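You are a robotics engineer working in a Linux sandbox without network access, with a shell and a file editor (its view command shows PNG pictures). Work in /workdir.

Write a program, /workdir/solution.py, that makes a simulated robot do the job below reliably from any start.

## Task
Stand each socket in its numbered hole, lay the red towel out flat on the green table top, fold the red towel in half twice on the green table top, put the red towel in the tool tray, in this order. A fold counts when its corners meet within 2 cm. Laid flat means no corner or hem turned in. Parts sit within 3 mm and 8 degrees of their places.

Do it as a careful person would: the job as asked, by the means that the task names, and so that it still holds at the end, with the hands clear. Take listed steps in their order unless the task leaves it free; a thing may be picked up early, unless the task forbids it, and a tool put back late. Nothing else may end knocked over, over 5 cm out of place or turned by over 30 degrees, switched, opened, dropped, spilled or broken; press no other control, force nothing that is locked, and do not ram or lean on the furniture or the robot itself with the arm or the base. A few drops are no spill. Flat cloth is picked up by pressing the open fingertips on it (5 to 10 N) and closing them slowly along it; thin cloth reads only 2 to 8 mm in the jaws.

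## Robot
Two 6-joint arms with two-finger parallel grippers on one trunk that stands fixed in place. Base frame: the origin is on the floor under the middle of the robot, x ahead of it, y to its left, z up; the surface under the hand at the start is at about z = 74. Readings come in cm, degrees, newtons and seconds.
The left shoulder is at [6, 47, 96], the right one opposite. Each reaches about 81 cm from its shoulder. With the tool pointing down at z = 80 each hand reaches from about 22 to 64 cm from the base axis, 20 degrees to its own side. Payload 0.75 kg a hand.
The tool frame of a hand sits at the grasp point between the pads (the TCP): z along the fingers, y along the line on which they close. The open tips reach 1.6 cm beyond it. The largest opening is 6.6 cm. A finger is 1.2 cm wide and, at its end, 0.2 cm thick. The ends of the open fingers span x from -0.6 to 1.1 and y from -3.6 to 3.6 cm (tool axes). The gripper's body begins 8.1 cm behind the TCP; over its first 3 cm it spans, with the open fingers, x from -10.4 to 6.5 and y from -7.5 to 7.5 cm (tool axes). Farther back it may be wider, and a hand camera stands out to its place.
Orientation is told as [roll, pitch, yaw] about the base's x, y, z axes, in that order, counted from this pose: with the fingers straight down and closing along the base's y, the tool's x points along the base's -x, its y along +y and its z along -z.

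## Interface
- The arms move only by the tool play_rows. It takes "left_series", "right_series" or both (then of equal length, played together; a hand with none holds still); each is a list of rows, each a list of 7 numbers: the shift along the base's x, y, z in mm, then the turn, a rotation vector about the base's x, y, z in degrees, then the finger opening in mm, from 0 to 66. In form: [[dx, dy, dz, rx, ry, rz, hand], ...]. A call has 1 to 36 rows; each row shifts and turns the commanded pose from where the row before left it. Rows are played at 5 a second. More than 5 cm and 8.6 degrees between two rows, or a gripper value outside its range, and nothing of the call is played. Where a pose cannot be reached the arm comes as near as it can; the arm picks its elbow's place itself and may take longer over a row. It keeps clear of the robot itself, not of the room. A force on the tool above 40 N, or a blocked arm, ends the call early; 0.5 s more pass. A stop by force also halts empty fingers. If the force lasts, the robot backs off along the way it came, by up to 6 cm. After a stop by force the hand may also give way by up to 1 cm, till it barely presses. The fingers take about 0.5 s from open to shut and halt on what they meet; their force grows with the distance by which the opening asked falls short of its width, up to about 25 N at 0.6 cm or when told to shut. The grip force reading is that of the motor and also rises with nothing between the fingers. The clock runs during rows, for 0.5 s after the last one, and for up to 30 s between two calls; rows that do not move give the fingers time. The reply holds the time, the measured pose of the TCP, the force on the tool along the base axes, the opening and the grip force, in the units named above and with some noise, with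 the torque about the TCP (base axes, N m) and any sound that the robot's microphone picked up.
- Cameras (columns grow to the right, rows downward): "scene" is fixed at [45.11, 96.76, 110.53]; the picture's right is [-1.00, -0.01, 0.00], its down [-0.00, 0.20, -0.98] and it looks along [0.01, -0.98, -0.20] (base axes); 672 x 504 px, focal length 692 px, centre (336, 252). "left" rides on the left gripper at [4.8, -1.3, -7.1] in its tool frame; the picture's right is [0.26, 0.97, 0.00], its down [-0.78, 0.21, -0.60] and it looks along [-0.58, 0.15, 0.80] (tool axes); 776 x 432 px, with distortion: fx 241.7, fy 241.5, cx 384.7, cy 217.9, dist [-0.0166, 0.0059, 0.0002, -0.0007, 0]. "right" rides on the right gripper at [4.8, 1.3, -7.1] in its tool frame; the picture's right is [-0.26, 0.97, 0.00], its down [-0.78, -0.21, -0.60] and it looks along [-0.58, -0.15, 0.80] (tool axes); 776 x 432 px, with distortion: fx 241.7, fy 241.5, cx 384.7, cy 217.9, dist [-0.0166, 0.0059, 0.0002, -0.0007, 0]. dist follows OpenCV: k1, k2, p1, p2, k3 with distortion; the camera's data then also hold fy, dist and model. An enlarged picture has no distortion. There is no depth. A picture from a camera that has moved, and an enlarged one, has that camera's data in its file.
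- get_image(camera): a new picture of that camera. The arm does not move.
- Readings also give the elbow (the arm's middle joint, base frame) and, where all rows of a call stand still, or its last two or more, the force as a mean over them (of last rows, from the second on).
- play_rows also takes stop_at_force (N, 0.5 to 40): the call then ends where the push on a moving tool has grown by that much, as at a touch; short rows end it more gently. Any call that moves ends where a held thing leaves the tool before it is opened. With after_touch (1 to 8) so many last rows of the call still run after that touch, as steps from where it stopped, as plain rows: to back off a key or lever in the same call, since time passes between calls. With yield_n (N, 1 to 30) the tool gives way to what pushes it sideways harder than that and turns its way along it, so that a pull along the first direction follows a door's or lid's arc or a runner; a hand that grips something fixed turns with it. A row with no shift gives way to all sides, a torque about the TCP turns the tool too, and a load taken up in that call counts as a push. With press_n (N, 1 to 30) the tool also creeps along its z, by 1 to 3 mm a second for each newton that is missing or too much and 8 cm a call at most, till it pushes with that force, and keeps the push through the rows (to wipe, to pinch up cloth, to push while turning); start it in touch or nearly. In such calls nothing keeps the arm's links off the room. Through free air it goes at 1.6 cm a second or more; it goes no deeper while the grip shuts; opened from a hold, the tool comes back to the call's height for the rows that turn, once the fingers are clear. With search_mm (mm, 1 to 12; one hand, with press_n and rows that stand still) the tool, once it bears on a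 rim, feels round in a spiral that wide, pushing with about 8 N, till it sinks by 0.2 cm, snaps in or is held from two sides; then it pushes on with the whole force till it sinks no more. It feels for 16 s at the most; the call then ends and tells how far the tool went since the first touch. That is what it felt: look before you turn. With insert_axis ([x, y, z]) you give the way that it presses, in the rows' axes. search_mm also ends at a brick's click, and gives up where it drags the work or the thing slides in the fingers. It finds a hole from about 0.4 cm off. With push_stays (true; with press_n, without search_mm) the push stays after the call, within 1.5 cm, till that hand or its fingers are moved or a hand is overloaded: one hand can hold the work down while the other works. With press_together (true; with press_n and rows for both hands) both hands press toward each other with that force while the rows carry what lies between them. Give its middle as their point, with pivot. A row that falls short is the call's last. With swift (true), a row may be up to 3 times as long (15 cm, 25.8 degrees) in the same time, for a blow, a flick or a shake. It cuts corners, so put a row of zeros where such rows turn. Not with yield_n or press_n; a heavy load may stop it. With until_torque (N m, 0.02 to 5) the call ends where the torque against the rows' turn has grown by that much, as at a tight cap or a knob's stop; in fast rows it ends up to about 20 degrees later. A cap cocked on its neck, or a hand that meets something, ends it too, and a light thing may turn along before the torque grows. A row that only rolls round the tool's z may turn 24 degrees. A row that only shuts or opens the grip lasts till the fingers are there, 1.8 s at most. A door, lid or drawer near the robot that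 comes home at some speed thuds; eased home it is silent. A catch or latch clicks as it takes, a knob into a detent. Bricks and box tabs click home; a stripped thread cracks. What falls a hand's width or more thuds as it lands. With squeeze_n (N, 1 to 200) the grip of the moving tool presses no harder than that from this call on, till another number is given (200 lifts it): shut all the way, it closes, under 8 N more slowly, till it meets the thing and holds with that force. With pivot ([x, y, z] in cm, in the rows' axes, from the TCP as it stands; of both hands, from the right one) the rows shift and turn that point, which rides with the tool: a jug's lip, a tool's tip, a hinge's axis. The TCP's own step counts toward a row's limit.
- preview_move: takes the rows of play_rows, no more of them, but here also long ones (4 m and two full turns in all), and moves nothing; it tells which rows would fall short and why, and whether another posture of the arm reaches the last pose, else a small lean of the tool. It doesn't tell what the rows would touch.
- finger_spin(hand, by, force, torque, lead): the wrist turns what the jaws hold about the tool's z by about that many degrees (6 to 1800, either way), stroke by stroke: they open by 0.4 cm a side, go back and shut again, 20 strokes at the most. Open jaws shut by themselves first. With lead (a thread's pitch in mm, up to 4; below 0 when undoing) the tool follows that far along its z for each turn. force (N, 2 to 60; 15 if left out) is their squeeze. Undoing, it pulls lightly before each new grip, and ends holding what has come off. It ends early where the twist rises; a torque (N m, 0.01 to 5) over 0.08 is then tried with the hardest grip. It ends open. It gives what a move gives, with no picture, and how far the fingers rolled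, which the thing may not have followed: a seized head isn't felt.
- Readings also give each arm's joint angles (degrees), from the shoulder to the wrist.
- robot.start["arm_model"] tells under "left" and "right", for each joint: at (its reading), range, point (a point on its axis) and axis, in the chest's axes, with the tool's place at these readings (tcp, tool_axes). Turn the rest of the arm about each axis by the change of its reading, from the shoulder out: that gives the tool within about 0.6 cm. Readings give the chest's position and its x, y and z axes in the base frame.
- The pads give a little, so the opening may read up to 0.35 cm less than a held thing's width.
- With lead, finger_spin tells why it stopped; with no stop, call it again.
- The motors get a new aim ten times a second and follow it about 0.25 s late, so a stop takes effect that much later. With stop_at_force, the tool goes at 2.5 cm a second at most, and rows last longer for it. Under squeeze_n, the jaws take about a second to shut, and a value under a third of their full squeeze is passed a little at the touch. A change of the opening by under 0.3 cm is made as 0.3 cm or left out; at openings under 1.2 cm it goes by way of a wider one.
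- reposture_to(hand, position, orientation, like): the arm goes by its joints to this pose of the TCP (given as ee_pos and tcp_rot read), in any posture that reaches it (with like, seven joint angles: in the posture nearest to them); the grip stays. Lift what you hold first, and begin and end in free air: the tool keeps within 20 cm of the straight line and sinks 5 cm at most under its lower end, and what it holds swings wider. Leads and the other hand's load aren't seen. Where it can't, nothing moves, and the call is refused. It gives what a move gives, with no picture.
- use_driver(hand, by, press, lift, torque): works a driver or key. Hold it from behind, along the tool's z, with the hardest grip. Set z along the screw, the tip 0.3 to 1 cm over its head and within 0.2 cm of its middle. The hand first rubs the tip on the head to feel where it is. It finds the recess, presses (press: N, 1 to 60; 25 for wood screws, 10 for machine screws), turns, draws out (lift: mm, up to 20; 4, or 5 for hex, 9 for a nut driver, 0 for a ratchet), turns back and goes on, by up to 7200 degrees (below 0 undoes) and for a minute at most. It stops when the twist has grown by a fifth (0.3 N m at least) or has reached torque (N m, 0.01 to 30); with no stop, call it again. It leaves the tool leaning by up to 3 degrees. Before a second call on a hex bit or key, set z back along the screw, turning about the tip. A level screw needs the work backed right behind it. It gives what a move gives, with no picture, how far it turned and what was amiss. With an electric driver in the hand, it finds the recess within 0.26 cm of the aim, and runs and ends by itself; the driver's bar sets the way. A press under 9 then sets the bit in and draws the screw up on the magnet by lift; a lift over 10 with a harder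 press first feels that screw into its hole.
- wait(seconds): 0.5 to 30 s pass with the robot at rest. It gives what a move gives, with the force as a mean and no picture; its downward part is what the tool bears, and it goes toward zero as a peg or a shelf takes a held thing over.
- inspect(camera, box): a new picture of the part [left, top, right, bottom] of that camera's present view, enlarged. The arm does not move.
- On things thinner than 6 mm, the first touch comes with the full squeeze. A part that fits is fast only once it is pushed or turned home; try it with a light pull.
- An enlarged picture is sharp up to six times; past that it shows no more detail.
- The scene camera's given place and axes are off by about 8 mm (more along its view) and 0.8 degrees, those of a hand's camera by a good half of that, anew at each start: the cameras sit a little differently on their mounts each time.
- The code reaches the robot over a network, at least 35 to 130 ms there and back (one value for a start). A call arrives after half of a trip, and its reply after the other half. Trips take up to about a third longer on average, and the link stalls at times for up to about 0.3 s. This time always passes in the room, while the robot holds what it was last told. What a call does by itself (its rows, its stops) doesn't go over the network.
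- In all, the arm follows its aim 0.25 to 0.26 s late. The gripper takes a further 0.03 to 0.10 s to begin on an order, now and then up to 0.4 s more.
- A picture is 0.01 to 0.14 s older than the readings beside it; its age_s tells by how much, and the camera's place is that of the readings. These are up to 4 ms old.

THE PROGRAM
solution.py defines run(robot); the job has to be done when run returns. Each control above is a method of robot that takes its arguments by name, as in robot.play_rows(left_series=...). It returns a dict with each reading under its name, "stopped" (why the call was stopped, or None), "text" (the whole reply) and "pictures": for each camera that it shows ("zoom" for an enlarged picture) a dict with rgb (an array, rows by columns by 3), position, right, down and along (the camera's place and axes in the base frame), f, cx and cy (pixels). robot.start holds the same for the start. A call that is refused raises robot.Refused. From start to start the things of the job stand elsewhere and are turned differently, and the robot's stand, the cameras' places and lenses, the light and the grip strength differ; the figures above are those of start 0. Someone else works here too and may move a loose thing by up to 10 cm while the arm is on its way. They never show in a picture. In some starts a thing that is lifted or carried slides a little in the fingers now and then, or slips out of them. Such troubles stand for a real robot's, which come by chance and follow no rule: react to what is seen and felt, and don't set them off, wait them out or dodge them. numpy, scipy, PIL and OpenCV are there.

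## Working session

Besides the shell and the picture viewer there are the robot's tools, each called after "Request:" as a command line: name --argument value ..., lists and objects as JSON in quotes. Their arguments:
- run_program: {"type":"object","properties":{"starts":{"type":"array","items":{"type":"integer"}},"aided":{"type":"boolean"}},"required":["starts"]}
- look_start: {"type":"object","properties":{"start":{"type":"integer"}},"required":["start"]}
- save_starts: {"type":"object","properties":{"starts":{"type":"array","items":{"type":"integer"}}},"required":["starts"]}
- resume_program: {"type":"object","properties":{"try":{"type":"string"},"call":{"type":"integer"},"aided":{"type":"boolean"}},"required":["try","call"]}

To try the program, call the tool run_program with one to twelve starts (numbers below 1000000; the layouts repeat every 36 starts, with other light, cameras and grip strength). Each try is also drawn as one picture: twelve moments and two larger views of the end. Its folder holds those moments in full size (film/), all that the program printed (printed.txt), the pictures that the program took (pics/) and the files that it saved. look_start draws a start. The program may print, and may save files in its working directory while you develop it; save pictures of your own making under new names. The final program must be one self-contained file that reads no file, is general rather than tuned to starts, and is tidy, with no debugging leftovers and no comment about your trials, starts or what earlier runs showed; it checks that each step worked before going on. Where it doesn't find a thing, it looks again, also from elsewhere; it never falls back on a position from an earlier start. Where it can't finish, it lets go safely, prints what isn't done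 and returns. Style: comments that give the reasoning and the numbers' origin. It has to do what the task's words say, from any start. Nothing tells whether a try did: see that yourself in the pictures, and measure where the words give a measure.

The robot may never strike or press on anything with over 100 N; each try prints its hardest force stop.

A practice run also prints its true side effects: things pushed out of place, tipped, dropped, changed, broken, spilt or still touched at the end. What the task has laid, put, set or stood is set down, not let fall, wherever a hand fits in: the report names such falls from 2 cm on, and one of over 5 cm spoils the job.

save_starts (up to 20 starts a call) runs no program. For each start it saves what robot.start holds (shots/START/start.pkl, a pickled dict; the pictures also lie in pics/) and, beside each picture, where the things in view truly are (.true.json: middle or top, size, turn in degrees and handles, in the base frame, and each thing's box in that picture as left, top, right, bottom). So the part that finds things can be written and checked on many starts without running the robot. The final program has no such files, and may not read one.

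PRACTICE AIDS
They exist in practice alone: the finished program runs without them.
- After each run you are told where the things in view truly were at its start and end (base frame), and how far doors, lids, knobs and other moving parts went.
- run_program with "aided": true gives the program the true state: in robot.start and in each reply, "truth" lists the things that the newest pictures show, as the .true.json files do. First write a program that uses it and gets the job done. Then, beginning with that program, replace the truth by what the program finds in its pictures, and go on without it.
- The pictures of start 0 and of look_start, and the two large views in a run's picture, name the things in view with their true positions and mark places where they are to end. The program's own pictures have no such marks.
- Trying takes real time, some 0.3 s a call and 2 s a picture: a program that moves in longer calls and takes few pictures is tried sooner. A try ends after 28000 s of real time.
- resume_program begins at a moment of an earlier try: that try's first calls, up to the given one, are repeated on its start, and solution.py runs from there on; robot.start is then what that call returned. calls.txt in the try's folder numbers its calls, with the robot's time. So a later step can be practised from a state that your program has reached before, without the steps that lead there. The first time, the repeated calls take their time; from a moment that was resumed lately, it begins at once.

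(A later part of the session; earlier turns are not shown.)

```bash
cd /workdir/dev; cat p4_towel.py; cat e9.py
```

```text
from p3_sockets import *  # dev


# ---------------------------------------------------------------------------- seeing the towel

CLOTH = TABLE + 0.15        # the top of one flat layer


class Outline:
    """The towel as it lies, from several views: it covers what no view shows bare."""

    def __init__(self, views):
        self.views = views
        self.plan = plan = Plan((20, -62), (90, 40), 0.15)
        red, bare = [], []
        for view in views:
            free, (hue, saturation, value) = unhidden(view), view.colours()
            seen = view.sees(plan, TABLE, 1.6)
            other = view.green() | ((hue > 24) & (saturation > 0.4) & (value > 0.15))
            red.append((view.from_above(plan, CLOTH, np.float32(view.red() & free)) > 0.5) & seen)
            bare.append((view.from_above(plan, CLOTH, np.float32(other & free)) > 0.5) & seen)
        self.red, self.bare = np.sum(red, 0), np.sum(bare, 0)
        cloth = cv2.morphologyEx(np.uint8((self.red > 0) & (self.bare == 0)), cv2.MORPH_CLOSE, disc(2))
        contour = max(cv2.findContours(cloth, cv2.RETR_EXTERNAL, cv2.CHAIN_APPROX_NONE)[0], key=cv2.contourArea)
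        self.area = cv2.contourArea(contour) * plan.cell ** 2
        self.mask = cv2.drawContours(np.zeros_like(cloth), [contour], -1, 1, -1)
        line = plan.place(contour[:, 0, ::-1])
        line = ndimage.gaussian_filter1d(line, 1.0, axis=0, mode="wrap")
        line = np.r_[line, line[:1]]
        length = np.r_[0, np.cumsum(norm(np.diff(line, axis=0)))]
        at = np.arange(0, length[-1], 0.25)
        self.line = np.stack([np.interp(at, length, each) for each in line.T], -1)
        self.middle = plan.points[self.mask > 0].mean(0)

    def bends(self, span):
        """At each point of the outline, the inner angle between chords of this length, and the way in."""
        steps = int(span / 0.25)
        ahead, behind = (unit(np.roll(self.line, k, 0) - self.line) for k in (-steps, steps))
        angle = (bearing(behind.T) - bearing(ahead.T)) % (2 * np.pi)
        return angle, direction(bearing(ahead.T) + angle / 2).T

    def tips(self):
        """The points that stick out, each as (place, way in, inner angle)."""
        angle, inward = self.bends(3.0)
        sharpest = (angle == ndimage.minimum_filter1d(angle, 17, mode="wrap")) & (angle < 150 * DEG)
        return [(self.line[i], inward[i], angle[i]) for i in np.flatnonzero(sharpest)]


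# ---------------------------------------------------------------------------- handling the towel

MIDDLE = 4.0                # y on which the towel is worked: the left hand, which folds last, has less far to reach
HAND_GAP = 3.5              # the robot itself stops hands that are within 1.3 by hand_gap()
HOLDS = 0.1                 # one layer reads 0.17 in the jaws, and none reads 0


def tipped(tip, axes):
    """The pose that has the fingertips at tip."""
    return tip - TIP * axes[:, 2], axes


def lean(axes):
    return np.arccos(-axes[2, 2])


def raised(pose, height):
    return pose[0] + height * UP, pose[1]


def reaching(arm, tip, heading, tilt=15 * DEG):
    """A pose in free air with the fingertips at tip. The hand has this heading and tilt, and then
    leans away from the shoulder as little as it must to get there."""
    tip = np.array(tip, float)
    out = at_height(left_of(direction(arm.radial(tip))), 0)
    poses = [tipped(tip, turn(-more * out) @ hand_axes(heading, tilt))
             for more in sorted(np.arange(-30, 71, 2.5) * DEG, key=abs)]
    return next((pose for pose in poses if arm.margin(pose) > 2 * DEG), None) or max(poses, key=arm.margin)


class Grip:
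    """A pinch at the towel's edge. The inner finger lands on the cloth at spot, and the other one
    an opening farther out; across is the angle from the outer finger to the inner one."""

    def __init__(self, arm, spot, across, heading, tilt, opening):
        self.arm, self.spot, self.across, self.opening = arm, spot, across, opening
        self.heading, self.tilt = heading, tilt
        self.place = spot - opening / 2 * direction(across)

    def pose(self, height):
        return tipped(at_height(self.place, TABLE + height), hand_axes(self.heading, self.tilt))


def grips_at(arm, spot, across, leeway, opening):
    """The grips with level jaws that an arm can take at a spot, each with its cost, the best first.
    They close along across, or off it by up to leeway."""
    found = []
    for off, side in itertools.product(np.arange(-leeway, leeway + 1e-6, 15 * DEG), (-1, 1)):
        swing = wrap(across + off + side * np.pi / 2 - arm.radial(spot))
        if abs(swing) > 110 * DEG:
            continue
        for tilt in np.arange(0, 36, 5) * DEG:
            grip = Grip(arm, spot, across + off, arm.radial(spot) + swing, tilt, opening)
            if min(arm.margin(grip.pose(height)) for height in (-1, 4)) > 0:
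                found.append((abs(off) + tilt + 0.2 * abs(swing), grip))
                break
    return sorted(found, key=lambda each: each[0])


class Towel:
    def __init__(self, rig):
        self.rig = rig
        self.outline = None

    def clear(self, grips):
        """Whether two hands keep apart on their way down to these grips."""
        return all(self.rig.hand_gap(*[between(grip.arm.pose(), grip.pose(4), share) for grip in grips]) > HAND_GAP
                   for share in (0.5, 0.75, 1))

    def pair(self, left, right):
        """The best two of these grips that the hands can take together."""
        choices = sorted(itertools.product(left, right), key=lambda two: two[0][0] + two[1][0])
        return next(([a, b] for (_, a), (_, b) in choices if self.clear([a, b])), None)

    def park(self, arm):
        self.rig.go(arm, looking(arm, (36, 30 * arm.side, 100), 0), speed=20)

    def look(self):
        """See the towel from four places, which between them leave nothing hidden by the fingers."""
        rig, views = self.rig, []
        shift = MIDDLE if self.outline is not None else -14
        for x, y, roll in ((43, 16, 30), (38, 15, -30)):
            rig.move({arm: [reaching_look(arm, (x, shift + arm.side * y, 105), arm.side * roll)] for arm in rig.arms},
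                     speed=20, rest=2, openings=dict.fromkeys(rig.arms, FULL_OPEN))
            views += [rig.look(arm) for arm in rig.arms]
        self.outline = Outline(views)
        keep('outline', (self.outline.line, 4))  # dev
        note('OUTLINE area', self.outline.area, 'middle', self.outline.middle); tw('seen')  # dev

    def holding(self, arms):
        return all(arm.opening > HOLDS for arm in arms)

    def pinch(self, grips):
        """Press the open fingertips on the cloth, close them along it and lift; True if all hold."""
        rig, arms = self.rig, [grip.arm for grip in grips]
        for arm in rig.arms:
            if arm not in arms:
                self.park(arm)
        rig.move({grip.arm: [reaching(grip.arm, at_height(grip.place, TABLE + 9), grip.heading, grip.tilt)] for grip in grips},
                 speed=20, openings={grip.arm: grip.opening for grip in grips})
        rig.move({grip.arm: [grip.pose(3)] for grip in grips}, speed=8)
        rig.move({grip.arm: [grip.pose(1.2)] for grip in grips}, speed=5)
        # The shoulder is a spring: the hand presses with 19000 / reach^2 N for each cm that it is held back.
        depths = {grip.arm: grip.press * norm(grip.place - grip.arm.shoulder[:2]) ** 2 / 19000 for grip in grips}
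        goals = {grip.arm: grip.pose(0.2 + 0.8 * np.sin(grip.tilt) - depths[grip.arm]) for grip in grips}
        rig.move({arm: [goals[arm]] for arm in arms}, speed=3, rest=1)
        short = {arm: (arm.pose()[0] - goals[arm][0])[2] for arm in arms}
        for grip in grips:  # dev
            grip.log = dict(arm=grip.arm.name, call=CLOCK[1], tilt=round(grip.tilt / DEG), short=short[grip.arm], depth=depths[grip.arm], off=grip.arm.tip() - at_height(grip.place, TABLE), fz=grip.arm.force[2], across=grip.across, spot=grip.spot)  # dev
        rig.jaws({grip.arm: [*np.linspace(grip.opening, 1.4, 4)[1:], 0.0] for grip in grips})
        for grip in grips: grip.log['shut'] = grip.arm.opening  # dev
        rig.move({arm: [raised(arm.pose(), short[arm] + 3)] for arm in arms}, speed=5)
        for grip in grips: grip.log.update(lifted=grip.arm.opening, motor=rig.robot.last[grip.arm.name + '_gripper_force'], tip=grip.arm.tip(), corners=tw(None))  # dev
        note('pinch', *[(g.log['arm'], g.log['shut'], g.log['lifted'], g.log['motor']) for g in grips])  # dev
        if self.holding(arms):
            return True
        self.set_down(arms)
        return False

    def carry(self, ways, **options):
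        """Take the fingertips along ways ({arm: [(tip, heading), ...]}); True if the towel came along."""
        done = self.rig.move({arm: [reaching(arm, *stop) for stop in way] for arm, way in ways.items()}, **options)
        return done and self.holding(ways)

    def set_down(self, arms):
        """Lower whatever the hands still hold to the table, well inside its edge, and let go."""
        self.rig.move({arm: [reaching(arm, (np.clip(arm.tip()[0], self.rig.front + 12, 56), arm.tip()[1], z), heading_of(arm))
                             for z in (min(arm.tip()[2], TABLE + 6), TABLE + 1.5)] for arm in arms}, speed=10)
        self.release(arms)

    def release(self, arms):
        rig = self.rig
        rig.jaws({arm: [3.0] for arm in arms})
        tw('opened')  # dev
        rig.move({arm: [raised(arm.pose(), 4)] for arm in arms}, speed=5)
        tw('left')  # dev
        for arm in arms: rig.look(arm)  # dev
        rig.move({arm: [looking(arm, arm.tip() + 10 * UP, 15)] for arm in arms}, speed=15)
        tw('away')  # dev

    def stretch(self):
        """Part the hands until the cloth between them holds them back, then slacken it; gives their distance."""
        rig, lag = self.rig, 0

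        def part(by):
            before = norm(rig.left.tip() - rig.right.tip())
            rig.move({arm: [(arm.pose()[0] + [0, arm.side * by / 2, 0], arm.pose()[1])] for arm in rig.arms}, speed=4, rest=1)
            return before, norm(rig.left.tip() - rig.right.tip())

        width = 0
        while lag < 0.8 and width < 50 and self.holding(rig.arms):
            before, width = part(2.0)
            lag = max(lag + 2.0 - (width - before), 0)
            note('wider', width, 'lag', lag, rig.left.opening, rig.right.opening)  # dev
        return part(-lag - 1.0)[1]

    def spread(self, grips):
        """Lift the towel by two grips, stretch it between them and lay it down while drawing it toward the robot."""
        rig = self.rig
        if not self.pinch(grips):
            return False
        line, centre = grips[0].spot - grips[1].spot, (grips[0].spot + grips[1].spot) / 2
        spin = wrap(np.pi / 2 - bearing(line))
        headings = {grip.arm: -grip.arm.side * np.clip(-grip.arm.side * (grip.heading + spin), 0, 100 * DEG) for grip in grips}
        width = max(norm(line) - 1.5, 18)

        def rising(grip, share):
            half = (norm(line) + share * (width - norm(line))) / 2 * direction(bearing(line) + share * spin)
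            place = centre + share * ((50, MIDDLE) - centre) + grip.arm.side * half
            return at_height(place, TABLE + 8 + 16 * share), grip.heading + share * (headings[grip.arm] - grip.heading)

        def through(stops, **options):
            return self.carry({arm: [((x, MIDDLE + arm.side * width / 2, TABLE + height), headings[arm]) for x, height in stops]
                               for arm in rig.arms}, **options)

        held = self.carry({grip.arm: [rising(grip, share) for share in (0.1, 0.4, 0.7, 1)] for grip in grips}, speed=12)
        if held:
            width = self.stretch()
            note('eased', width); tw('taut')  # dev
            top, near = (37 if width < 29 else 27), rig.front + 6
            held = self.holding(rig.arms) and through([(58, top + 1), (66, top + 2)], speed=12, rest=2)
            tw('far')  # dev
            held = (held and through([(54, top - 3), (46, top / 2 + 2), (near + 5, 5), (near + 2, 2.2)], speed=10)
                    and through([(near, 1.0)], speed=4))
            tw('down')  # dev
        for grip in grips: grip.log.update(held=held, end=grip.arm.opening, endtip=grip.arm.tip(), width=width)  # dev
        self.release(rig.arms) if held else self.set_down(rig.arms)
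        return held

    def draw_in(self):
        """Drag the towel by one hand to where both can reach it."""
        rig, goal = self.rig, np.array([46, MIDDLE])
        arm = rig.left if self.outline.middle[1] > MIDDLE else rig.right
        for place, inward, _ in sorted(self.outline.tips(), key=lambda tip: norm(tip[0] - goal)):
            for _, grip in grips_at(arm, place + 4.5 * inward, bearing(inward), 90 * DEG, 4.5)[:1]:
                grip.press = 4  # dev
                to = grip.place + goal - self.outline.middle
                if self.pinch([grip]):
                    self.carry({arm: [(at_height(grip.place, TABLE + 7), grip.heading), (at_height(to, TABLE + 6), arm.radial(to))]}, speed=12)
                    self.set_down([arm])
                return


def heading_of(arm):
    """The heading that a hand would have with level jaws."""
    return arm.radial(arm.tip()) + wrap(bearing(arm.pose()[1][:, 1]) - np.pi / 2 - arm.radial(arm.tip()))


def reaching_look(arm, place, roll):
    """A pose for looking down from a place, leaning out as little as it must."""
    poses = [looking(arm, place, tilt, roll) for tilt in range(-5, 50, 5)]
    return next((pose for pose in poses if arm.margin(pose) > 8 * DEG), poses[-1])
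from p4_towel import *  # dev
from hooks import *  # dev

def options(arm, tip, other, rng):
    place, inward, angle, true = tip
    v = dict(b=rng.choice([1.8, 2.4, 3.0]), extra=rng.choice([0.6, 1.9]), f=rng.choice([2.5, 4.0, 6.0]), diag=rng.random() < 0.3, true=true, corner=place)
    if true is None or abs(angle - np.pi / 2) > 25 * DEG: v.update(b=3.0, extra=1.5, f=4.0, rough=True)
    n = bearing(inward)
    square = bearing(other - place) + np.pi / 2
    square += np.pi * (abs(wrap(square - n)) > np.pi / 2)
    across = n if v['diag'] else n + np.clip(wrap(square - n), -45 * DEG, 45 * DEG)
    v['n'] = n
    found = grips_at(arm, place + v['b'] * (1.2 if v['diag'] else 1.41) * inward, across, 45 * DEG, v['b'] * (1.2 if v['diag'] else 1) + v['extra'])
    found = [(c, g) for c, g in found if abs(wrap(g.across - n)) < 50 * DEG]
    for _, g in found: g.press, g.v = v['f'], v
    return found

def choose(t, rng):
    rig, o = t.rig, t.outline
    corners = tw(None)
    cands = []
    for place, inward, angle in o.tips():
        d = norm(corners[:, :2] - place); i = int(d.argmin())
        cands.append((place, inward, angle, i if d[i] < 1.8 else None))
    note('tips', *[(c[0].round(1).tolist(), int(c[2] / DEG), c[3]) for c in cands])
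    pairs = []
    for a, b in itertools.permutations(cands, 2):
        d = a[0] - b[0]
        if norm(d) < 17 or d[1] < -0.1 * norm(d): continue
        adjacent = a[3] is not None and b[3] is not None and (a[3] - b[3]) % 2 == 1
        long = adjacent and a[3] + b[3] == 3
        diagonal = a[3] is not None and b[3] is not None and not adjacent
        score = 60 * adjacent + 30 * long - 20 * diagonal + 20 * ((a[3] is not None) + (b[3] is not None)) + 0.8 * norm(d) + 5 * d[1] / norm(d) - 0.1 * (abs(a[2] / DEG - 90) + abs(b[2] / DEG - 90)) + 0.1 * (a[0][0] + b[0][0])
        pairs.append((score, a, b))
    for score, a, b in sorted(pairs, key=lambda p: -p[0]):
        grips = t.pair(options(rig.left, a, b[0], rng), options(rig.right, b, a[0], rng))
        if grips:
            note('CHOSEN', score, a[3], b[3])
            return grips

def job(robot):
    keep('start', robot.start)
    rng = np.random.default_rng(int(robot.start['pictures']['scene']['rgb'].sum()))
    rig = Rig(robot)
    survey(rig)
    t = Towel(rig)
    t.look()
    for k in range(8):
        grips = choose(t, rng)
        if grips is None: t.draw_in()
        else: t.spread(grips)
        away = tw(None)
        t.look()
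        for g in grips or []:
            g.log.update(g.v, away=away, after=tw(None), line=t.outline.line, open=TRUTH['red towel']['lies_open']); keep('grip' + g.arm.name, g.log)

run = harness(job)
```

```bash
cd /workdir/dev; cat hooks.py devlib.py build.sh t_out.py; cat e8.py
```

```text
from p1_core import *  # dev

import pickle, time, os, sys, traceback
np.set_printoptions(precision=2, suppress=True, linewidth=220)
LOG = []; T0 = time.time(); CLOCK = [0.0, 0]; TRUTH = {}
def note(*a):
    a = ['%.2f' % x if isinstance(x, (float, np.floating)) else x for x in a]
    with open('notes.txt', 'a') as f: print('[c%d t%.0f w%.0f]' % (CLOCK[1], CLOCK[0], time.time() - T0), *a, file=f)
class Recorder:
    def __init__(s, robot):
        s.robot = robot; s.start = robot.start; s.Refused = robot.Refused; s.last = robot.start
        LOG.append(('start', {}, robot.start))
        for t in robot.start.get('truth', []): TRUTH[t['name']] = t
    def __getattr__(s, name):
        def call(**k):
            r = getattr(s.robot, name)(**k); CLOCK[1] += 1
            if 't' in r: CLOCK[0] = r['t']
            if 'left_ee_pos' in r: s.last = r
            for t in r.get('truth', []): TRUTH[t['name']] = t
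            q = dict(r)
            if r.get('pictures'): q['pictures'] = {c: {d: e for d, e in p.items() if d != 'rgb'} for c, p in r['pictures'].items()}
            LOG.append((name, k, q))
            if r.get('stopped'): note('STOPPED', r['stopped'])
            for key in r:
                if 'out of reach' in key or 'sound' in key: note('KEY', key, r[key])
            return r
        return call
def tw(tag):
    t = TRUTH.get('red towel')
    if not t: return None
    if tag: note(tag, *[(k, v) if k not in ('own_corners', 'lies_open', 'top_z') else v for k, v in t.items() if k not in ('name', 'box', 'corners', 'centre')])
    return np.array(t['own_corners'])
STATE = {}
def keep(tag, thing):
    STATE[(CLOCK[1], tag)] = pickle.dumps(thing)
def dump():
    pickle.dump(LOG, open('log.pkl', 'wb')); pickle.dump(STATE, open('state.pkl', 'wb'))
def harness(job):
    def run(robot):
        try: job(Recorder(robot))
        except Exception: note(traceback.format_exc()); print(traceback.format_exc()[-600:])
        dump(); print('calls', CLOCK[1], 't', CLOCK[0], 'wall %.0f' % (time.time() - T0))
    return run
import pickle, numpy as np, cv2, json, glob, os
def loadpic(f):
    d=json.load(open(f[:-4]+'.json')); d={k:(np.array(v,float) if isinstance(v,list) else v) for k,v in d.items()}
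    d['rgb']=cv2.imread(f)[:,:,::-1].copy(); return d
def start(s): return pickle.load(open(f'/workdir/shots/{s}/start.pkl','rb'))
class Fake:
    def __init__(s,st): s.start=st
def true(s):
    th={}
    for c in ('scene','right','left'):
        for t in json.load(open(f'/workdir/shots/{s%36}/pics/000_{c}.true.json'))['things']: th[t['name']]=t
    return th
class Run:
    """Views of a recorded run, keyed by my call number."""
    def __init__(s,name,core=None):
        import p1_core as C
        d='/workdir/runs/'+name; s.d=d
        s.log=pickle.load(open(d+'/log.pkl','rb')); s.state={k:v for k,v in pickle.load(open(d+'/state.pkl','rb')).items()}
        st=s.log[0][2]
        if 'arm_model' not in st or len(st.get('pictures',{}))<3: st=pickle.loads([v for k,v in s.state.items() if k[1]=='start'][0])
        s.rig=C.Rig(Fake(st)); s.V={}; s.truth={}; s.pose={}; T={t['name']:t for t in st.get('truth',[])}
        fs=sorted((f for f in glob.glob(d+'/pics/*.png') if '/000_' not in f),key=lambda f:int(os.path.basename(f).split('_')[0]))
        n=sum(1 for x in s.log[1:] if x[0] in('get_image','inspect')); fs=fs[len(fs)-n:]; s.files={}
        for c,(n,a,r) in enumerate(s.log):
            if c==0: continue
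            T=dict(T); T.update({t['name']:t for t in r.get('truth',[])}); s.truth[c]=T
            if n in('get_image','inspect'):
                f=fs[len(s.files)]; s.files[c]=f
                if a['camera']!='scene': s.V[c]=C.View(loadpic(f),getattr(s.rig,a['camera']))
            elif 'left_ee_pos' in r:
                for arm in s.rig.arms: arm.take(r)
        s.errors()
    def get(s,tag,upto=1e9):
        k=[k for k in s.state if k[1]==tag and k[0]<=upto]
        return pickle.loads(s.state[max(k)]) if k else None
    def errors(s,upto=1e9):
        e=s.get('errors',upto)
        if e is not None:
            for a,x in zip(s.rig.arms,e): a.errors=x
#!/bin/bash
# usage: build.sh parts...   (concatenates into ../solution.py, dropping lines marked "# dev")
cd /workdir/dev
keep=0; for f in "$@"; do [ "$f" = hooks.py ] && keep=1; done
python3 - $keep "$@" <<'P'
import sys,re
keep=sys.argv[1]=='1'; out=[]
for f in sys.argv[2:]:
    for l in open(f):
        if re.search(r'# dev\s*$',l) and (not keep or l.startswith('from ')): continue
        out.append(l)
s=''.join(out); s=re.sub(r'\n{4,}','\n\n\n',s)
open('/workdir/solution.py','w').write(s); compile(s,'solution.py','exec'); print(len(s.splitlines()),'lines')
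P
from devlib import *
from p4_towel import *
from mont import mont
import sys
def outlines(r):
    cs=sorted(r.V); res=[]
    for (c,tag) in sorted(r.state):
        if tag=='outline':
            k=pickle.loads(r.state[(c,tag)])
            n=k[1] if isinstance(k[1],int) else (3 if not res else 4)
            res.append((c,[r.V[x] for x in cs if x<=c][-n:]))
    return res
def top(views,centre,rad=27,z=74.2,cell=0.1):
    plan=Plan.around(centre,rad,cell); acc=0; W=0
    for v in views:
        cam=v.pose()[0]
        w=v.from_above(plan,z,np.float32(unhidden(v)))*np.exp(-(norm(plan.points-cam[:2])/(cam[2]-z))**2*6)+1e-30
        w=w.astype(np.float64)**4
        acc=acc+v.from_above(plan,z).astype(float)*v.arm.balance*w[...,None]; W=W+w
    im=np.clip(acc/W[...,None],0,255).astype(np.uint8)[::-1,::-1,::-1].copy()
    n=im.shape[0]
    def px(p):
        q=(np.asarray(p)[...,:2]-plan.low)/plan.cell; return (n-1-q[...,::-1]).round().astype(np.int32)
    return im,px
if __name__=='__main__':
    ims=[];lab=[]
    names=sorted(os.path.basename(p) for a in sys.argv[2:] for p in glob.glob('/workdir/runs/'+a+'*'))
    cols=int(sys.argv[1])
    for n in names:
        r=Run(n); row=0
        for c,views in outlines(r):
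            o=Outline(views); im,px=top(views,o.middle)
            cv2.polylines(im,[px(o.line)],True,(255,255,255),1)
            t=r.truth[c].get('red towel')
            if t:
                for i,p in enumerate(t['own_corners']): cv2.putText(im,str(i),tuple(int(a) for a in px(p)+[-7,7]),0,0.8,(255,255,0),2)
            ims.append(im); lab.append('%s c%d a%d'%(n.replace('start',''),c,o.area)); row+=1
        while row%cols: ims.append(np.zeros((540,540,3),np.uint8)); lab.append(''); row+=1
    mont(ims,'/workdir/v/a.jpg',cols,min(400,1600//cols),lab)
from p4_towel import *  # dev
from hooks import *  # dev

V = {}
MID = 4.0
def tw(tag):
    t = TRUTH.get('red towel')
    note(tag, *[(k, v) if k not in ('own_corners', 'lies_open', 'top_z') else v for k, v in t.items() if k not in ('name', 'box', 'corners', 'centre')])
    return np.array(t['own_corners'])

def look(rig, first=False):
    views = []
    stops = [(((44, 16 + 3, 106), -5, 30), ((43, -16 + 2, 106), -3, -30)), (((38, 14 + 3, 106), -5, -30), ((38, -14 + 3, 106), -5, 30))]
    if first:
        stops = [(((38, 6, 102), 8, -20), ((42, -30, 106), -12, 30)), (((36, 8, 104), 10, 20), ((44, -22, 106), -5, -30))]
    for k, pair in enumerate(stops):
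        rig.move({arm: [looking(arm, *stop)] for arm, stop in zip(rig.arms, pair)}, rest=2, openings={a: FULL_OPEN for a in rig.arms})
        views += [rig.look(arm) for arm in rig.arms]
    o = Outline(views); keep('outline', (o.line, 4))
    note('OUTLINE area', o.area, 'middle', o.middle); tw('seen')
    return o

class Grip:
    """inner: where the inner finger lands; across: the angle from the outer to the inner finger."""
    def __init__(s, arm, inner, across, leeway=45 * DEG):
        s.arm, s.inner = arm, inner
        s.cost, s.axes, angles = pinching(arm, inner - V['w'] / 2 * direction(across), across, leeway)
        if s.axes is not None:
            s.heading, s.across = angles
            s.place = inner - V['w'] / 2 * direction(s.across)
    def pose(s, z): return tipped(at_height(s.place, z), s.axes)

def pinch(rig, grips):
    w = V['w']
    rig.move({g.arm: [reaching(g.arm, at_height(g.place, TABLE + 9), g.heading, abs(lean(g.pose(0))))] for g in grips}, openings={g.arm: w for g in grips})
    rig.move({g.arm: [g.pose(TABLE + 3)] for g in grips}, speed=8)
    rig.move({g.arm: [g.pose(TABLE + 1.2)] for g in grips}, speed=5)
    note('above', *[x for g in grips for x in (g.arm.name, g.inner, int(g.heading / DEG), int(lean(g.arm.pose()) / DEG), g.arm.tip() - at_height(g.place, TABLE), g.arm.force[2])])
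    depth = {g.arm: V['f'] * norm(g.place - g.arm.shoulder[:2]) ** 2 / 19000 for g in grips}
    goal = {g.arm: TABLE + 0.3 - depth[g.arm] for g in grips}
    rig.move({g.arm: [g.pose(goal[g.arm])] for g in grips}, speed=3, rest=1)
    short = {g.arm: g.arm.tip()[2] - goal[g.arm] for g in grips}
    note('pressed', *[x for g in grips for x in (g.arm.tip() - at_height(g.place, TABLE), 'short', short[g.arm], 'of', depth[g.arm], g.arm.force)])
    rig.jaws({g.arm: list(np.linspace(w, 1.3, 4)[1:]) + [0.0] for g in grips}, squeeze_n=V['sq'])
    note('shut', *[g.arm.opening for g in grips]); tw('shut')
    rig.move({g.arm: [raised(g.arm.pose(), short[g.arm] + 3)] for g in grips}, speed=5)
    note('lifted', *[x for g in grips for x in (g.arm.tip(), g.arm.opening)]); tw('lifted')
    for g in grips: rig.look(g.arm)

def carry(rig, ways, speed=12, rest=0):
    ok = rig.move({arm: [reaching(arm, np.array(p, float), h) for p, h in way] for arm, way in ways.items()}, speed=speed, rest=rest)
    note('carried', ok, *[x for arm in ways for x in (arm.tip() - ways[arm][-1][0], arm.opening)])
    return ok

def release(rig, arms):
    rig.jaws({arm: [3.0] for arm in arms}); tw('opened')
    rig.move({arm: [raised(arm.pose(), 4)] for arm in arms}, speed=5); tw('left')
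    for arm in arms: rig.look(arm)
    rig.move({arm: [looking(arm, arm.tip() + 10 * UP, 15)] for arm in arms}, speed=12)

def spread(rig, grips, hang):
    pinch(rig, grips)
    line = grips[0].inner - grips[1].inner
    spin = wrap(np.pi / 2 - bearing(line))
    head = {g.arm: g.heading + spin for g in grips}
    for arm in head:
        r = arm.radial((48, MID + 15 * arm.side))
        head[arm] = r + np.clip(wrap(head[arm] - r), -125 * DEG, 125 * DEG)
    def at(arm, x, z, width): return np.array([x, MID + arm.side * width / 2, z]), head[arm]
    def through(stops, **k): return carry(rig, {arm: [at(arm, x, z, width) for x, z in stops] for arm in rig.arms}, **k)
    width = max(norm(line) - 1, 16)
    centre = (grips[0].inner + grips[1].inner) / 2
    def share(g, t):
        c = centre + t * (np.array([50, MID]) - centre)
        p = c + g.arm.side * (norm(line) + t * (width - norm(line))) / 2 * direction(bearing(line) + t * spin)
        return at_height(p, 84 + 14 * t), g.heading + t * (head[g.arm] - g.heading)
    carry(rig, {g.arm: [share(g, t) for t in (0.1, 0.4, 0.7, 1)] for g in grips}); tw('hang')
    lag = 0
    while width < 46 and lag < 0.8:
        before = rig.left.tip()[1] - rig.right.tip()[1]
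        rig.move({arm: [(arm.pose()[0] + [0, arm.side * 1.0, 0], arm.pose()[1])] for arm in rig.arms}, speed=4, rest=1)
        width = rig.left.tip()[1] - rig.right.tip()[1]
        lag += 2.0 - (width - before)
        note('wider', width, 'lag', lag, rig.left.opening, rig.right.opening)
    tw('taut')
    rig.move({arm: [(arm.pose()[0] - [0, arm.side * (lag + 1.0) / 2, 0], arm.pose()[1])] for arm in rig.arms}, speed=4)
    width = rig.left.tip()[1] - rig.right.tip()[1]; note('eased', width)
    top = TABLE + (37 if hang and width < 29 else 27)
    through([(58, top + 1), (66, top + 2)], rest=2); tw('far'); rig.robot.get_image(camera='scene')
    near = V['near']
    through([(54, top - 3), (46, (top + 74) / 2 + 2), (near + 5, 79), (near + 2, 76.2)], speed=10); tw('dragged')
    through([(near, 75.0)], speed=4); tw('down')
    release(rig, rig.arms)

def corner_grip(arm, place, inward, other):
    n = bearing(inward)
    square = bearing(other - place) + np.pi / 2
    square += np.pi * (abs(wrap(square - n)) > np.pi / 2)
    across = n if V['diag'] else n + np.clip(wrap(square - n), -45 * DEG, 45 * DEG)
    return Grip(arm, place + V['b'] * (1.15 if V['diag'] else 1.41) * inward, across)

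def choose(rig, o):
    corners = tw('choose')
    cands = []
    for place, inward, angle in o.tips():
        d = norm(corners[:, :2] - place); i = int(d.argmin())
        cands.append((place, inward, angle, i if d[i] < 1.8 else None))
    note('tips', *[(c[0].round(1).tolist(), int(c[2] / DEG), c[3]) for c in cands])
    pairs = []
    for a, b in itertools.permutations(cands, 2):
        d = a[0] - b[0]
        if norm(d) < 16 or d[1] < -0.1 * norm(d): continue
        adjacent = a[3] is not None and b[3] is not None and (a[3] - b[3]) % 2 == 1
        long = adjacent and a[3] + b[3] == 3
        diagonal = a[3] is not None and b[3] is not None and not adjacent
        score = 60 * adjacent + 40 * long - 30 * diagonal + 20 * ((a[3] is not None) + (b[3] is not None)) + 0.5 * norm(d) + 5 * d[1] / norm(d) - 0.1 * (abs(a[2] / DEG - 90) + abs(b[2] / DEG - 90))
        pairs.append((score, a, b, adjacent))
    for score, a, b, adjacent in sorted(pairs, key=lambda p: -p[0]):
        grips = [corner_grip(rig.left, a[0], a[1], b[0]), corner_grip(rig.right, b[0], b[1], a[0])]
        if all(g.axes is not None for g in grips):
            note('CHOSEN', score, a[3], b[3])
            return grips, adjacent
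    return None, None

def fold(rig, grips, targets, height):
    pinch(rig, grips)
    carry(rig, {g.arm: [(at_height(g.inner + t * (p - g.inner), TABLE + h), g.heading) for t, h in ((0.2, 0.6 * height), (0.5, height), (0.75, 0.7 * height), (0.95, 3))] for g, p in zip(grips, targets)}, speed=8); tw('over')
    carry(rig, {g.arm: [(at_height(p, TABLE + 1.2), g.heading)] for g, p in zip(grips, targets)}, speed=4); tw('down')
    release(rig, [g.arm for g in grips])

def box(o):
    rect = cv2.minAreaRect(o.line.astype(np.float32)); p = cv2.boxPoints(rect).astype(float)
    p = p[np.argsort(p[:, 1])]; r, l = p[:2], p[2:]
    return l[l[:, 0].argmin()], l[l[:, 0].argmax()], r[r[:, 0].argmin()], r[r[:, 0].argmax()]   # near-left, far-left, near-right, far-right

def job(robot):
    keep('start', robot.start)
    c = TRUTH['red towel']['centre']
    V.update(VARIANTS[min(VARIANTS, key=lambda k: norm(np.array(k) - c[:2]))]); note('VARIANT', V)
    V['near'] = TRUTH['green table top']['top'][0] - 34 + 6 if 'top' in TRUTH['green table top'] else 34
    rig = Rig(robot)
    survey(rig)
    o = look(rig, True)
    for k in range(5):
        nl, fl, nr, fr = box(o)
        if TRUTH['red towel']['lies_open'] > 0.94 and norm(nl - nr) > 34: break
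        grips, adjacent = choose(rig, o)
        if grips is None:
            tip = min(o.tips(), key=lambda t: norm(t[0] - [42, 8]))
            g = Grip(rig.right, tip[0] + 3 * tip[1], bearing(tip[1]), 90 * DEG)
            pinch(rig, [g]); carry(rig, {rig.right: [((*g.place, 82), g.heading), ((46, 8, 80), g.heading), ((46, 8, 75), g.heading)]}); release(rig, [rig.right])
        else:
            spread(rig, grips, adjacent)
        o = look(rig)
    else:
        return
    note('FLAT')
    u, v = unit(fl + fr - nl - nr), unit(nl + fl - nr - fr); b = V['b']
    grips = [corner_grip(rig.left, fl, unit(-u - v), fr), corner_grip(rig.right, fr, unit(v - u), fl)]
    mid = (nl + fl + nr + fr) / 4
    fold(rig, grips, [g.inner - 2 * ((g.inner - mid) @ u) * u for g in grips], 10)
    o = look(rig); note('FOLD1')
    nl, fl, nr, fr = box(o); v = unit(nl + fl - nr - fr)
    g = Grip(rig.left, (nl + fl) / 2 - (b + 0.4) * v, bearing(-v))
    fold(rig, [g], [(nr + fr) / 2 + (b + 0.4) * v], 14)
    o = look(rig); note('FOLD2')

VARIANTS = {(54.6, -22.7): dict(b=2.0, w=4.0, f=6, sq=200, diag=False),   # 0
            (50.0, -18.5): dict(b=2.0, w=4.0, f=6, sq=10, diag=False),    # 4
            (50.3, -14.3): dict(b=2.6, w=4.5, f=6, sq=10, diag=False),    # 17
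            (46.8, -17.8): dict(b=2.6, w=4.5, f=4, sq=200, diag=False),   # 29
            (46.3, -16.9): dict(b=2.2, w=4.0, f=6, sq=10, diag=True),     # 3
            (51.2, -15.2): dict(b=1.5, w=3.5, f=5, sq=10, diag=False)}    # 16
run = harness(job)
```

```bash
cd /workdir/dev; cat p2_vision.py; cat e5.py
```

```text
from p1_core import *  # dev


# ---------------------------------------------------------------------------- finding the hard things

# The parts, measured in close pictures. Sockets and holes go from the 13 to the 27.
SOCKET_NAMES = (13, 17, 19, 22, 27)
SOCKET_WIDTHS = np.array([2.16, 2.42, 2.70, 3.08, 3.72])
SOCKET_HEIGHT, CHAMFER = 3.8, 0.1
BLOCK_SIZE, BLOCK_TOP, HOLE_DEPTH = np.array([24.0, 6.2]), TABLE + 2.6, 1.6
HOLES = np.array([[-9.78, 0.7], [-5.61, 0.7], [-1.15, 0.7], [3.61, 0.7], [8.86, 0.7]])
HOLE_WIDTHS = np.array([2.28, 2.55, 2.83, 3.19, 3.82])
TRAY_SIZE, TRAY_FLOOR, TRAY_RIM = np.array([28.5, 22.5]), TABLE + 0.4, TABLE + 2.2


# The part of the room that the hands can work in.
BENCH_LOW, BENCH_HIGH = (20, -70), (95, 45)


def placed(pose, points):
    """Points of a thing's own plan, put where the thing lies; its pose is (x, y, yaw)."""
    return pose[:2] + np.asarray(points, float) @ about_z(pose[2])[:2, :2].T


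def own(pose, points):
    """The reverse of placed()."""
    return (np.asarray(points)[..., :2] - pose[:2]) @ about_z(pose[2])[:2, :2]


def beyond(pose, size, points):
    """How far points lie outside a rectangle; below zero inside it."""
    return (np.abs(own(pose, points)) - size / 2).max(-1)


def ring(radius, count=32):
    """Points round a circle, counterclockwise."""
    return radius * direction(np.arange(count) * 2 * np.pi / count).T


def border(size, step=0.5):
    """Points round a rectangle, counterclockwise."""
    corners = np.array([[1, 1], [-1, 1], [-1, -1], [1, -1], [1, 1]]) * size / 2
    return np.concatenate([np.linspace(a, b, int(norm(b - a) / step), endpoint=False)
                           for a, b in zip(corners, corners[1:])])


def pieces(line, closed=True):
    """The short straight pieces of a line, each as its two ends."""
    return np.stack([line, np.roll(line, -1, 0)], 1)[:None if closed else -1]


def edge_profiles(view, image, outline, span):
    """Across each piece of an outline, from span pixels to its left to as many to its right: by
    how much the image falls (or, if it has colours, differs) within 2.5 pixels. Also gives the
    pieces' middles in the picture, their normals and the steps along these."""
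    ends = view.pixels(outline)
    along = unit(ends[:, 1] - ends[:, 0])
    middles, normals = ends.mean(1), np.stack([-along[:, 1], along[:, 0]], -1)
    steps = np.arange(-span - 1.25, span + 1.3, 0.25)
    line = middles[:, None] + steps[:, None] * normals[:, None]
    profile = cv2.remap(image, line.astype(np.float32), None, cv2.INTER_CUBIC, borderValue=[np.nan] * 3)
    fall = np.nan_to_num(profile[:, :-10] - profile[:, 10:])
    return fall if image.ndim == 2 else norm(fall), middles, normals, steps[5:-5]


def fit_outline(view, image, outline, start, spread, reach, least):
    """Lay a thing's outline(values) on the edges in a picture. Edges are sought within reach
    pixels, and count if the image falls by least there. spread tells how far each value may be
    expected from its start. Gives the values, and which pieces lie on an edge."""
    values, spread = np.array(start, float), np.array(spread, float)
    for span in (reach, max(reach / 2, 2), 2, 2):
        fall, middles, normals, steps = edge_profiles(view, image, outline(values), span)
        # The middle of the steepest stretch is steadier than its single steepest point.
        near = np.abs(steps - steps[fall.argmax(1), None]) <= 1.5
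        share = near * np.maximum(fall - 0.7 * fall.max(1, keepdims=True), 0)
        goal = (middles * normals).sum(1) + share @ steps / (share.sum(1) + 1e-9)
        seen = (fall.max(1) > least) & (np.abs(steps[fall.argmax(1)]) < span - 0.1)

        def misses(trial):
            return (view.pixels(outline(trial)).mean(1) * normals).sum(1) - goal

        for scale in (span / 2, span / 4 + 0.2, 0.6):
            miss = misses(values)
            slopes = np.array([(misses(values + step) - miss) / 1e-3 for step in np.diag(1e-3 * spread)])
            weight = seen / (1 + (miss / scale) ** 2)
            values = values - spread * np.linalg.solve((slopes * weight) @ slopes.T + np.eye(len(values)),
                                                       slopes @ (weight * miss) + (values - start) / spread)
    return values, seen & (np.abs(misses(values)) < 1.0)


# Points round one finger, from its inner face outward, with 3 mm to spare (tool axes).
FINGER = np.array([[-0.8, -0.25, 1.9], [1.0, -0.25, 1.9], [1.0, 0.7, 1.9], [-0.8, 0.7, 1.9], [2.2, 3.5, -2.5],
                   [-2.5, -0.3, -8.0], [2.0, -0.3, -8.0], [3.2, 5.0, -6.0], [-2.5, 5.0, -8.0]])


def unhidden(view):
    """The pixels of a view that its own fingers leave free."""
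    place, axes = view.arm.forward(view.read + view.arm.errors[:6])
    free = np.ones(view.rgb.shape[:2], np.uint8)
    for side in (-1, 1):
        points = (FINGER + [0, view.opening / 2, 0]) * [1, side, 1]
        cv2.fillConvexPoly(free, cv2.convexHull(view.pixels(place + points @ axes.T).astype(np.int32)), 0)
    return free > 0


def smooth_colours(view):
    return cv2.GaussianBlur((view.rgb * view.arm.balance / 255).astype(np.float32), (0, 0), 0.6)


def warmth(view):
    """Red less blue: high on wood and on the tray, about zero on the table, on steel and in holes."""
    colours = smooth_colours(view)
    return colours[..., 0] - colours[..., 2]


def wood_or_tray(view):
    """Wood (hue 29 to 36) and tray (39 to 50) are both far more saturated than the walls (0.3)."""
    hue, saturation, _ = view.colours()
    warm = warmth(view) * ((hue > 18) & (hue < 62) & (saturation > 0.42))
    # The holes are wood as well, but not half as bright as the top beside them.
    return (warm > 0.05) & (warm > 0.5 * cv2.dilate(cv2.blur(warm, (3, 3)), disc(14)))


def best_match(plan, image, pattern, radius, yaws):
    """The pose at which pattern(own points) agrees best with a plan view, and that score."""
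    count = int(radius / plan.cell)
    grid = plan.cell * np.stack(np.mgrid[-count:count + 1, -count:count + 1], -1)
    best = (-np.inf, None)
    for yaw in yaws:
        kernel = pattern(own(np.array([0, 0, yaw]), grid)).astype(np.float32)
        score = cv2.filter2D(image.astype(np.float32), -1, kernel, borderType=cv2.BORDER_CONSTANT)
        if score.max() > best[0]:
            best = score.max(), np.r_[plan.place(np.unravel_index(score.argmax(), score.shape)), yaw]
    return best[1], best[0]


def block_points(block, points):
    """Points of the block's top in space. Its pose goes on with the top's height and slopes as a
    picture shows them: they take up what the calibration has left of the camera's errors."""
    return at_height(placed(block, points), 0) + UP * (block[3] + points @ block[4:])[..., None]


def refine_block(view, block, empty, reach=0.8):
    """The block's pose from its edges, and how many cm of them agree with it. The edges are the
    rims of the empty holes, and those edges of the top that hide their side face."""
    camera, edge = view.pose()[0], pieces(border(BLOCK_SIZE))
    a, b = edge[:, 1] - edge[:, 0], own(block, camera) - edge[:, 0]
    lines = np.concatenate([edge[a[:, 0] * b[:, 1] - a[:, 1] * b[:, 0] > 0]]
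                           + [pieces(HOLES[i] + ring(HOLE_WIDTHS[i] / 2)[::-1]) for i in empty])
    pixels = reach * view.focal[0] / norm(at_height(block[:2], BLOCK_TOP) - camera)
    block, good = fit_outline(view, warmth(view), lambda pose: block_points(pose, lines),
                              np.r_[block[:4], 0, 0], (1, 1, 0.1, 0.1, 0.003, 0.003),
                              min(pixels, 14), 0.035)
    return block, norm(lines[good, 1] - lines[good, 0]).sum()


def find_block(views, empty):
    """The block: a strip of wood with a row of holes, with no wood or tray beside it."""
    plan = Plan(BENCH_LOW, BENCH_HIGH, 0.3)
    wood = np.max([view.from_above(plan, BLOCK_TOP, wood_or_tray(view).astype(np.float32))
                   * view.sees(plan, BLOCK_TOP, 2.6) for view in views], axis=0)

    def pattern(points):
        outside = beyond(np.zeros(3), BLOCK_SIZE, points)
        holes = [norm(points - hole) < width / 2 for hole, width in zip(HOLES, HOLE_WIDTHS)]
        top = (outside < 0) & ~np.any(holes, 0)
        bare = 0.5 * ((outside > 0) & (outside < 1.5)) + sum(holes[i] for i in empty)
        return top / top.sum() - 1.3 * bare / bare.sum()

    rough, _ = best_match(plan, wood, pattern, 14.5, np.arange(0, 360, 5) * DEG)
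    # The strip may be matched end for end, or one hole along, if fingers hide an end: edges decide.
    guesses = [np.r_[placed(rough, [shift, 0]), rough[2] + half, BLOCK_TOP]
               for shift in (0, -4.6, 4.6) for half in (0, np.pi)]
    block, length = max((refine_block(view, guess, empty) for view in views for guess in guesses),
                        key=lambda fit: fit[1])
    note('find_block', block, length)  # dev
    return block if length > 22 + 4 * len(empty) else None


def socket_outline(foot, axis, width, camera, hidden):
    """What a camera sees of a socket's outline: the top rim, both flanks and the foot's near half,
    unless a hole hides so much of its height."""
    to_camera = camera - foot
    near = unit(to_camera - (to_camera @ axis) * axis)
    across = np.cross(axis, near)
    flank = np.arccos(min(width / 2 / (to_camera @ near), 1))

    def points(angles, heights, radius=width / 2):
        angles, heights = np.broadcast_arrays(angles, heights)
        return (foot + radius * (np.outer(np.cos(angles), near) + np.outer(np.sin(angles), across))
                + np.outer(heights, axis))

    front, low = np.linspace(-flank, flank, 19), np.linspace(hidden + 0.2, 2.4, 11)
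    lines = [points(np.linspace(0.8, 2 * np.pi - 0.8, 25), SOCKET_HEIGHT, width / 2 - CHAMFER),
             points(front / 2, SOCKET_HEIGHT, width / 2 - CHAMFER)[::2], points(front, SOCKET_HEIGHT - CHAMFER)[::2],
             points(flank, low), points(-flank, low)] + ([] if hidden else [points(front, CHAMFER)])
    return np.concatenate([pieces(line, closed=False) for line in lines])


def refine_socket(view, foot, axis, width, spread, hidden=0):
    """A socket near the fingers, from a guess: its foot, its axis and the share of its outline
    that was found. spread: how far it may be off along x, y and z, and turned in the jaws."""
    camera, image = view.pose()[0], smooth_colours(view)
    jaws = view.arm.forward(view.read + view.arm.errors[:6])[1][:, 1]

    def moved(values):
        turned = turn(jaws * values[3]) @ axis
        return foot + values[:3] + 0.8 * SOCKET_HEIGHT * (axis - turned), turned

    def outline(values):
        return socket_outline(*moved(values), width, camera, hidden)

    def score(values):
        # The root keeps a few strong edges of other things from outweighing the whole outline.
        return np.sqrt(edge_profiles(view, image, outline(values), 0)[0]).mean() - 0.002 * ((values / spread) ** 2).sum()

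    values, trials = np.zeros(4), np.random.default_rng(0).normal(size=(250, 4))
    for scale in (1.0, 0.4, 0.15):
        values = max([values, *(values + scale * trials * spread)], key=score)
    values, good = fit_outline(view, image, outline, values, spread, 2, 0.04)
    return *moved(values), good.mean()


def find_tray(views):
    """The tray's pose: the one large yellow patch."""
    plan = Plan(BENCH_LOW, BENCH_HIGH, 0.3)
    votes = 0
    for view in views:
        hue, saturation, value = view.colours()
        yellow = (hue > 36) & (hue < 62) & (saturation > 0.55) & (value > 0.08)
        votes += view.from_above(plan, TRAY_RIM, np.float32(yellow) - view.green()) * view.sees(plan, TRAY_RIM, 2.0)

    def pattern(points):
        outside = beyond(np.zeros(3), TRAY_SIZE, points)
        return ((outside < 0) * 2.0 - (outside < 2)) / (outside < 0).sum()

    tray, score = best_match(plan, np.clip(votes, -1, 1), pattern, 21, np.arange(0, 180, 3) * DEG)
    note('find_tray', tray, score)  # dev
    return tray if score > 0.5 else None


def find_wall(views):
    """The y at which the green top ends on the right, where a wall stands."""
    plan = Plan((30, -80), (80, -30), 0.25)
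    green = np.max([view.from_above(plan, TABLE, np.uint8(view.green() & (view.colours()[1] > 0.22)))
                    * view.sees(plan, TABLE, 2.0) for view in views], axis=0)
    green = cv2.morphologyEx(green, cv2.MORPH_OPEN, disc(3))
    # Things hide the edge in places, but never show green beyond it.
    return plan.place([0, np.percentile(green.argmax(1)[green.any(1)], 15)])[1]


def find_front(views):
    """The x at which the green top begins, in front of the robot."""
    plan = Plan((15, -25), (45, 25), 0.25)
    green = np.max([view.from_above(plan, TABLE, np.uint8(view.green() & (view.colours()[1] > 0.22) & unhidden(view)))
                    * view.sees(plan, TABLE, 2.0) for view in views], axis=0)
    green = cv2.morphologyEx(green, cv2.MORPH_OPEN, disc(3))
    return plan.place([np.percentile(green.argmax(0)[green.any(0)], 8), 0])[0]


def find_red(views, plan):
    """The points of a plan that the red towel covers or hides."""
    return plan.points[np.any([view.from_above(plan, TABLE + 1, np.uint8(view.red())) * view.sees(plan, TABLE, 2.0)
                               for view in views], axis=0)]


def socket_tops(view, top):
    """Tops of standing sockets at this height, as (x, y, width). Their sides mirror the tray, but
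    their tops mirror the ceiling: each is a colourless disc with yellow all round."""
    camera = view.pose()[0]
    plan = Plan.around(camera, min(1.8 * (camera[2] - top), 35), 0.08)
    warm = warmth(view)
    # The second term in the divisor keeps the noise of black pixels from counting as colour.
    tint = warm / (view.colours()[2] + 0.25 * cv2.dilate(cv2.blur(warm, (5, 5)), disc(20)) + 0.01)
    plain = cv2.morphologyEx(view.from_above(plan, top, np.uint8(tint < 0.38)), cv2.MORPH_OPEN, disc(1))
    count, labels, stats, _ = cv2.connectedComponentsWithStats(plain)
    found = []
    for label in range(1, count):
        if not 1.2 < stats[label, cv2.CC_STAT_AREA] * plan.cell ** 2 < 15:
            continue
        hull = cv2.convexHull(np.argwhere(labels == label))
        centre, radius = cv2.minEnclosingCircle(hull)
        if cv2.contourArea(hull) < 0.6 * np.pi * radius ** 2:
            continue
        guess = np.r_[plan.place(centre), 2 * np.sqrt(cv2.contourArea(hull) / np.pi) * plan.cell]
        circle, good = fit_outline(view, -tint, lambda c: at_height(pieces(c[:2] + ring(c[2] / 2)), top),
                                   guess, (0.5, 0.5, 0.5), 4, 0.15)
        if good.mean() > 0.6 and 1.6 < circle[2] < 4.2:
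            found.append(circle)
    return found


def find_sockets(views, tray):
    """The sockets that stand in the tray, from the narrowest to the widest."""
    groups = []
    for view in views:
        for circle in socket_tops(view, TRAY_FLOOR + SOCKET_HEIGHT):
            if beyond(tray, TRAY_SIZE, circle) < 0:
                group = next((group for group in groups if norm(group[0][:2] - circle[:2]) < 1.2), None)
                groups.append([circle]) if group is None else group.append(circle)
    return sorted((np.median(group, axis=0) for group in groups), key=lambda circle: circle[2])
from p3_sockets import *  # dev
from hooks import *  # dev

def job(robot):
    rig = Rig(robot)
    views = survey(rig)
    s = Sockets(rig, views)
    s.run()
    rig.travel(rig.right, looking(rig.right, (50, -35, 92)))
    note('END astray', s.home - s.block[:2])

run = harness(job)
```

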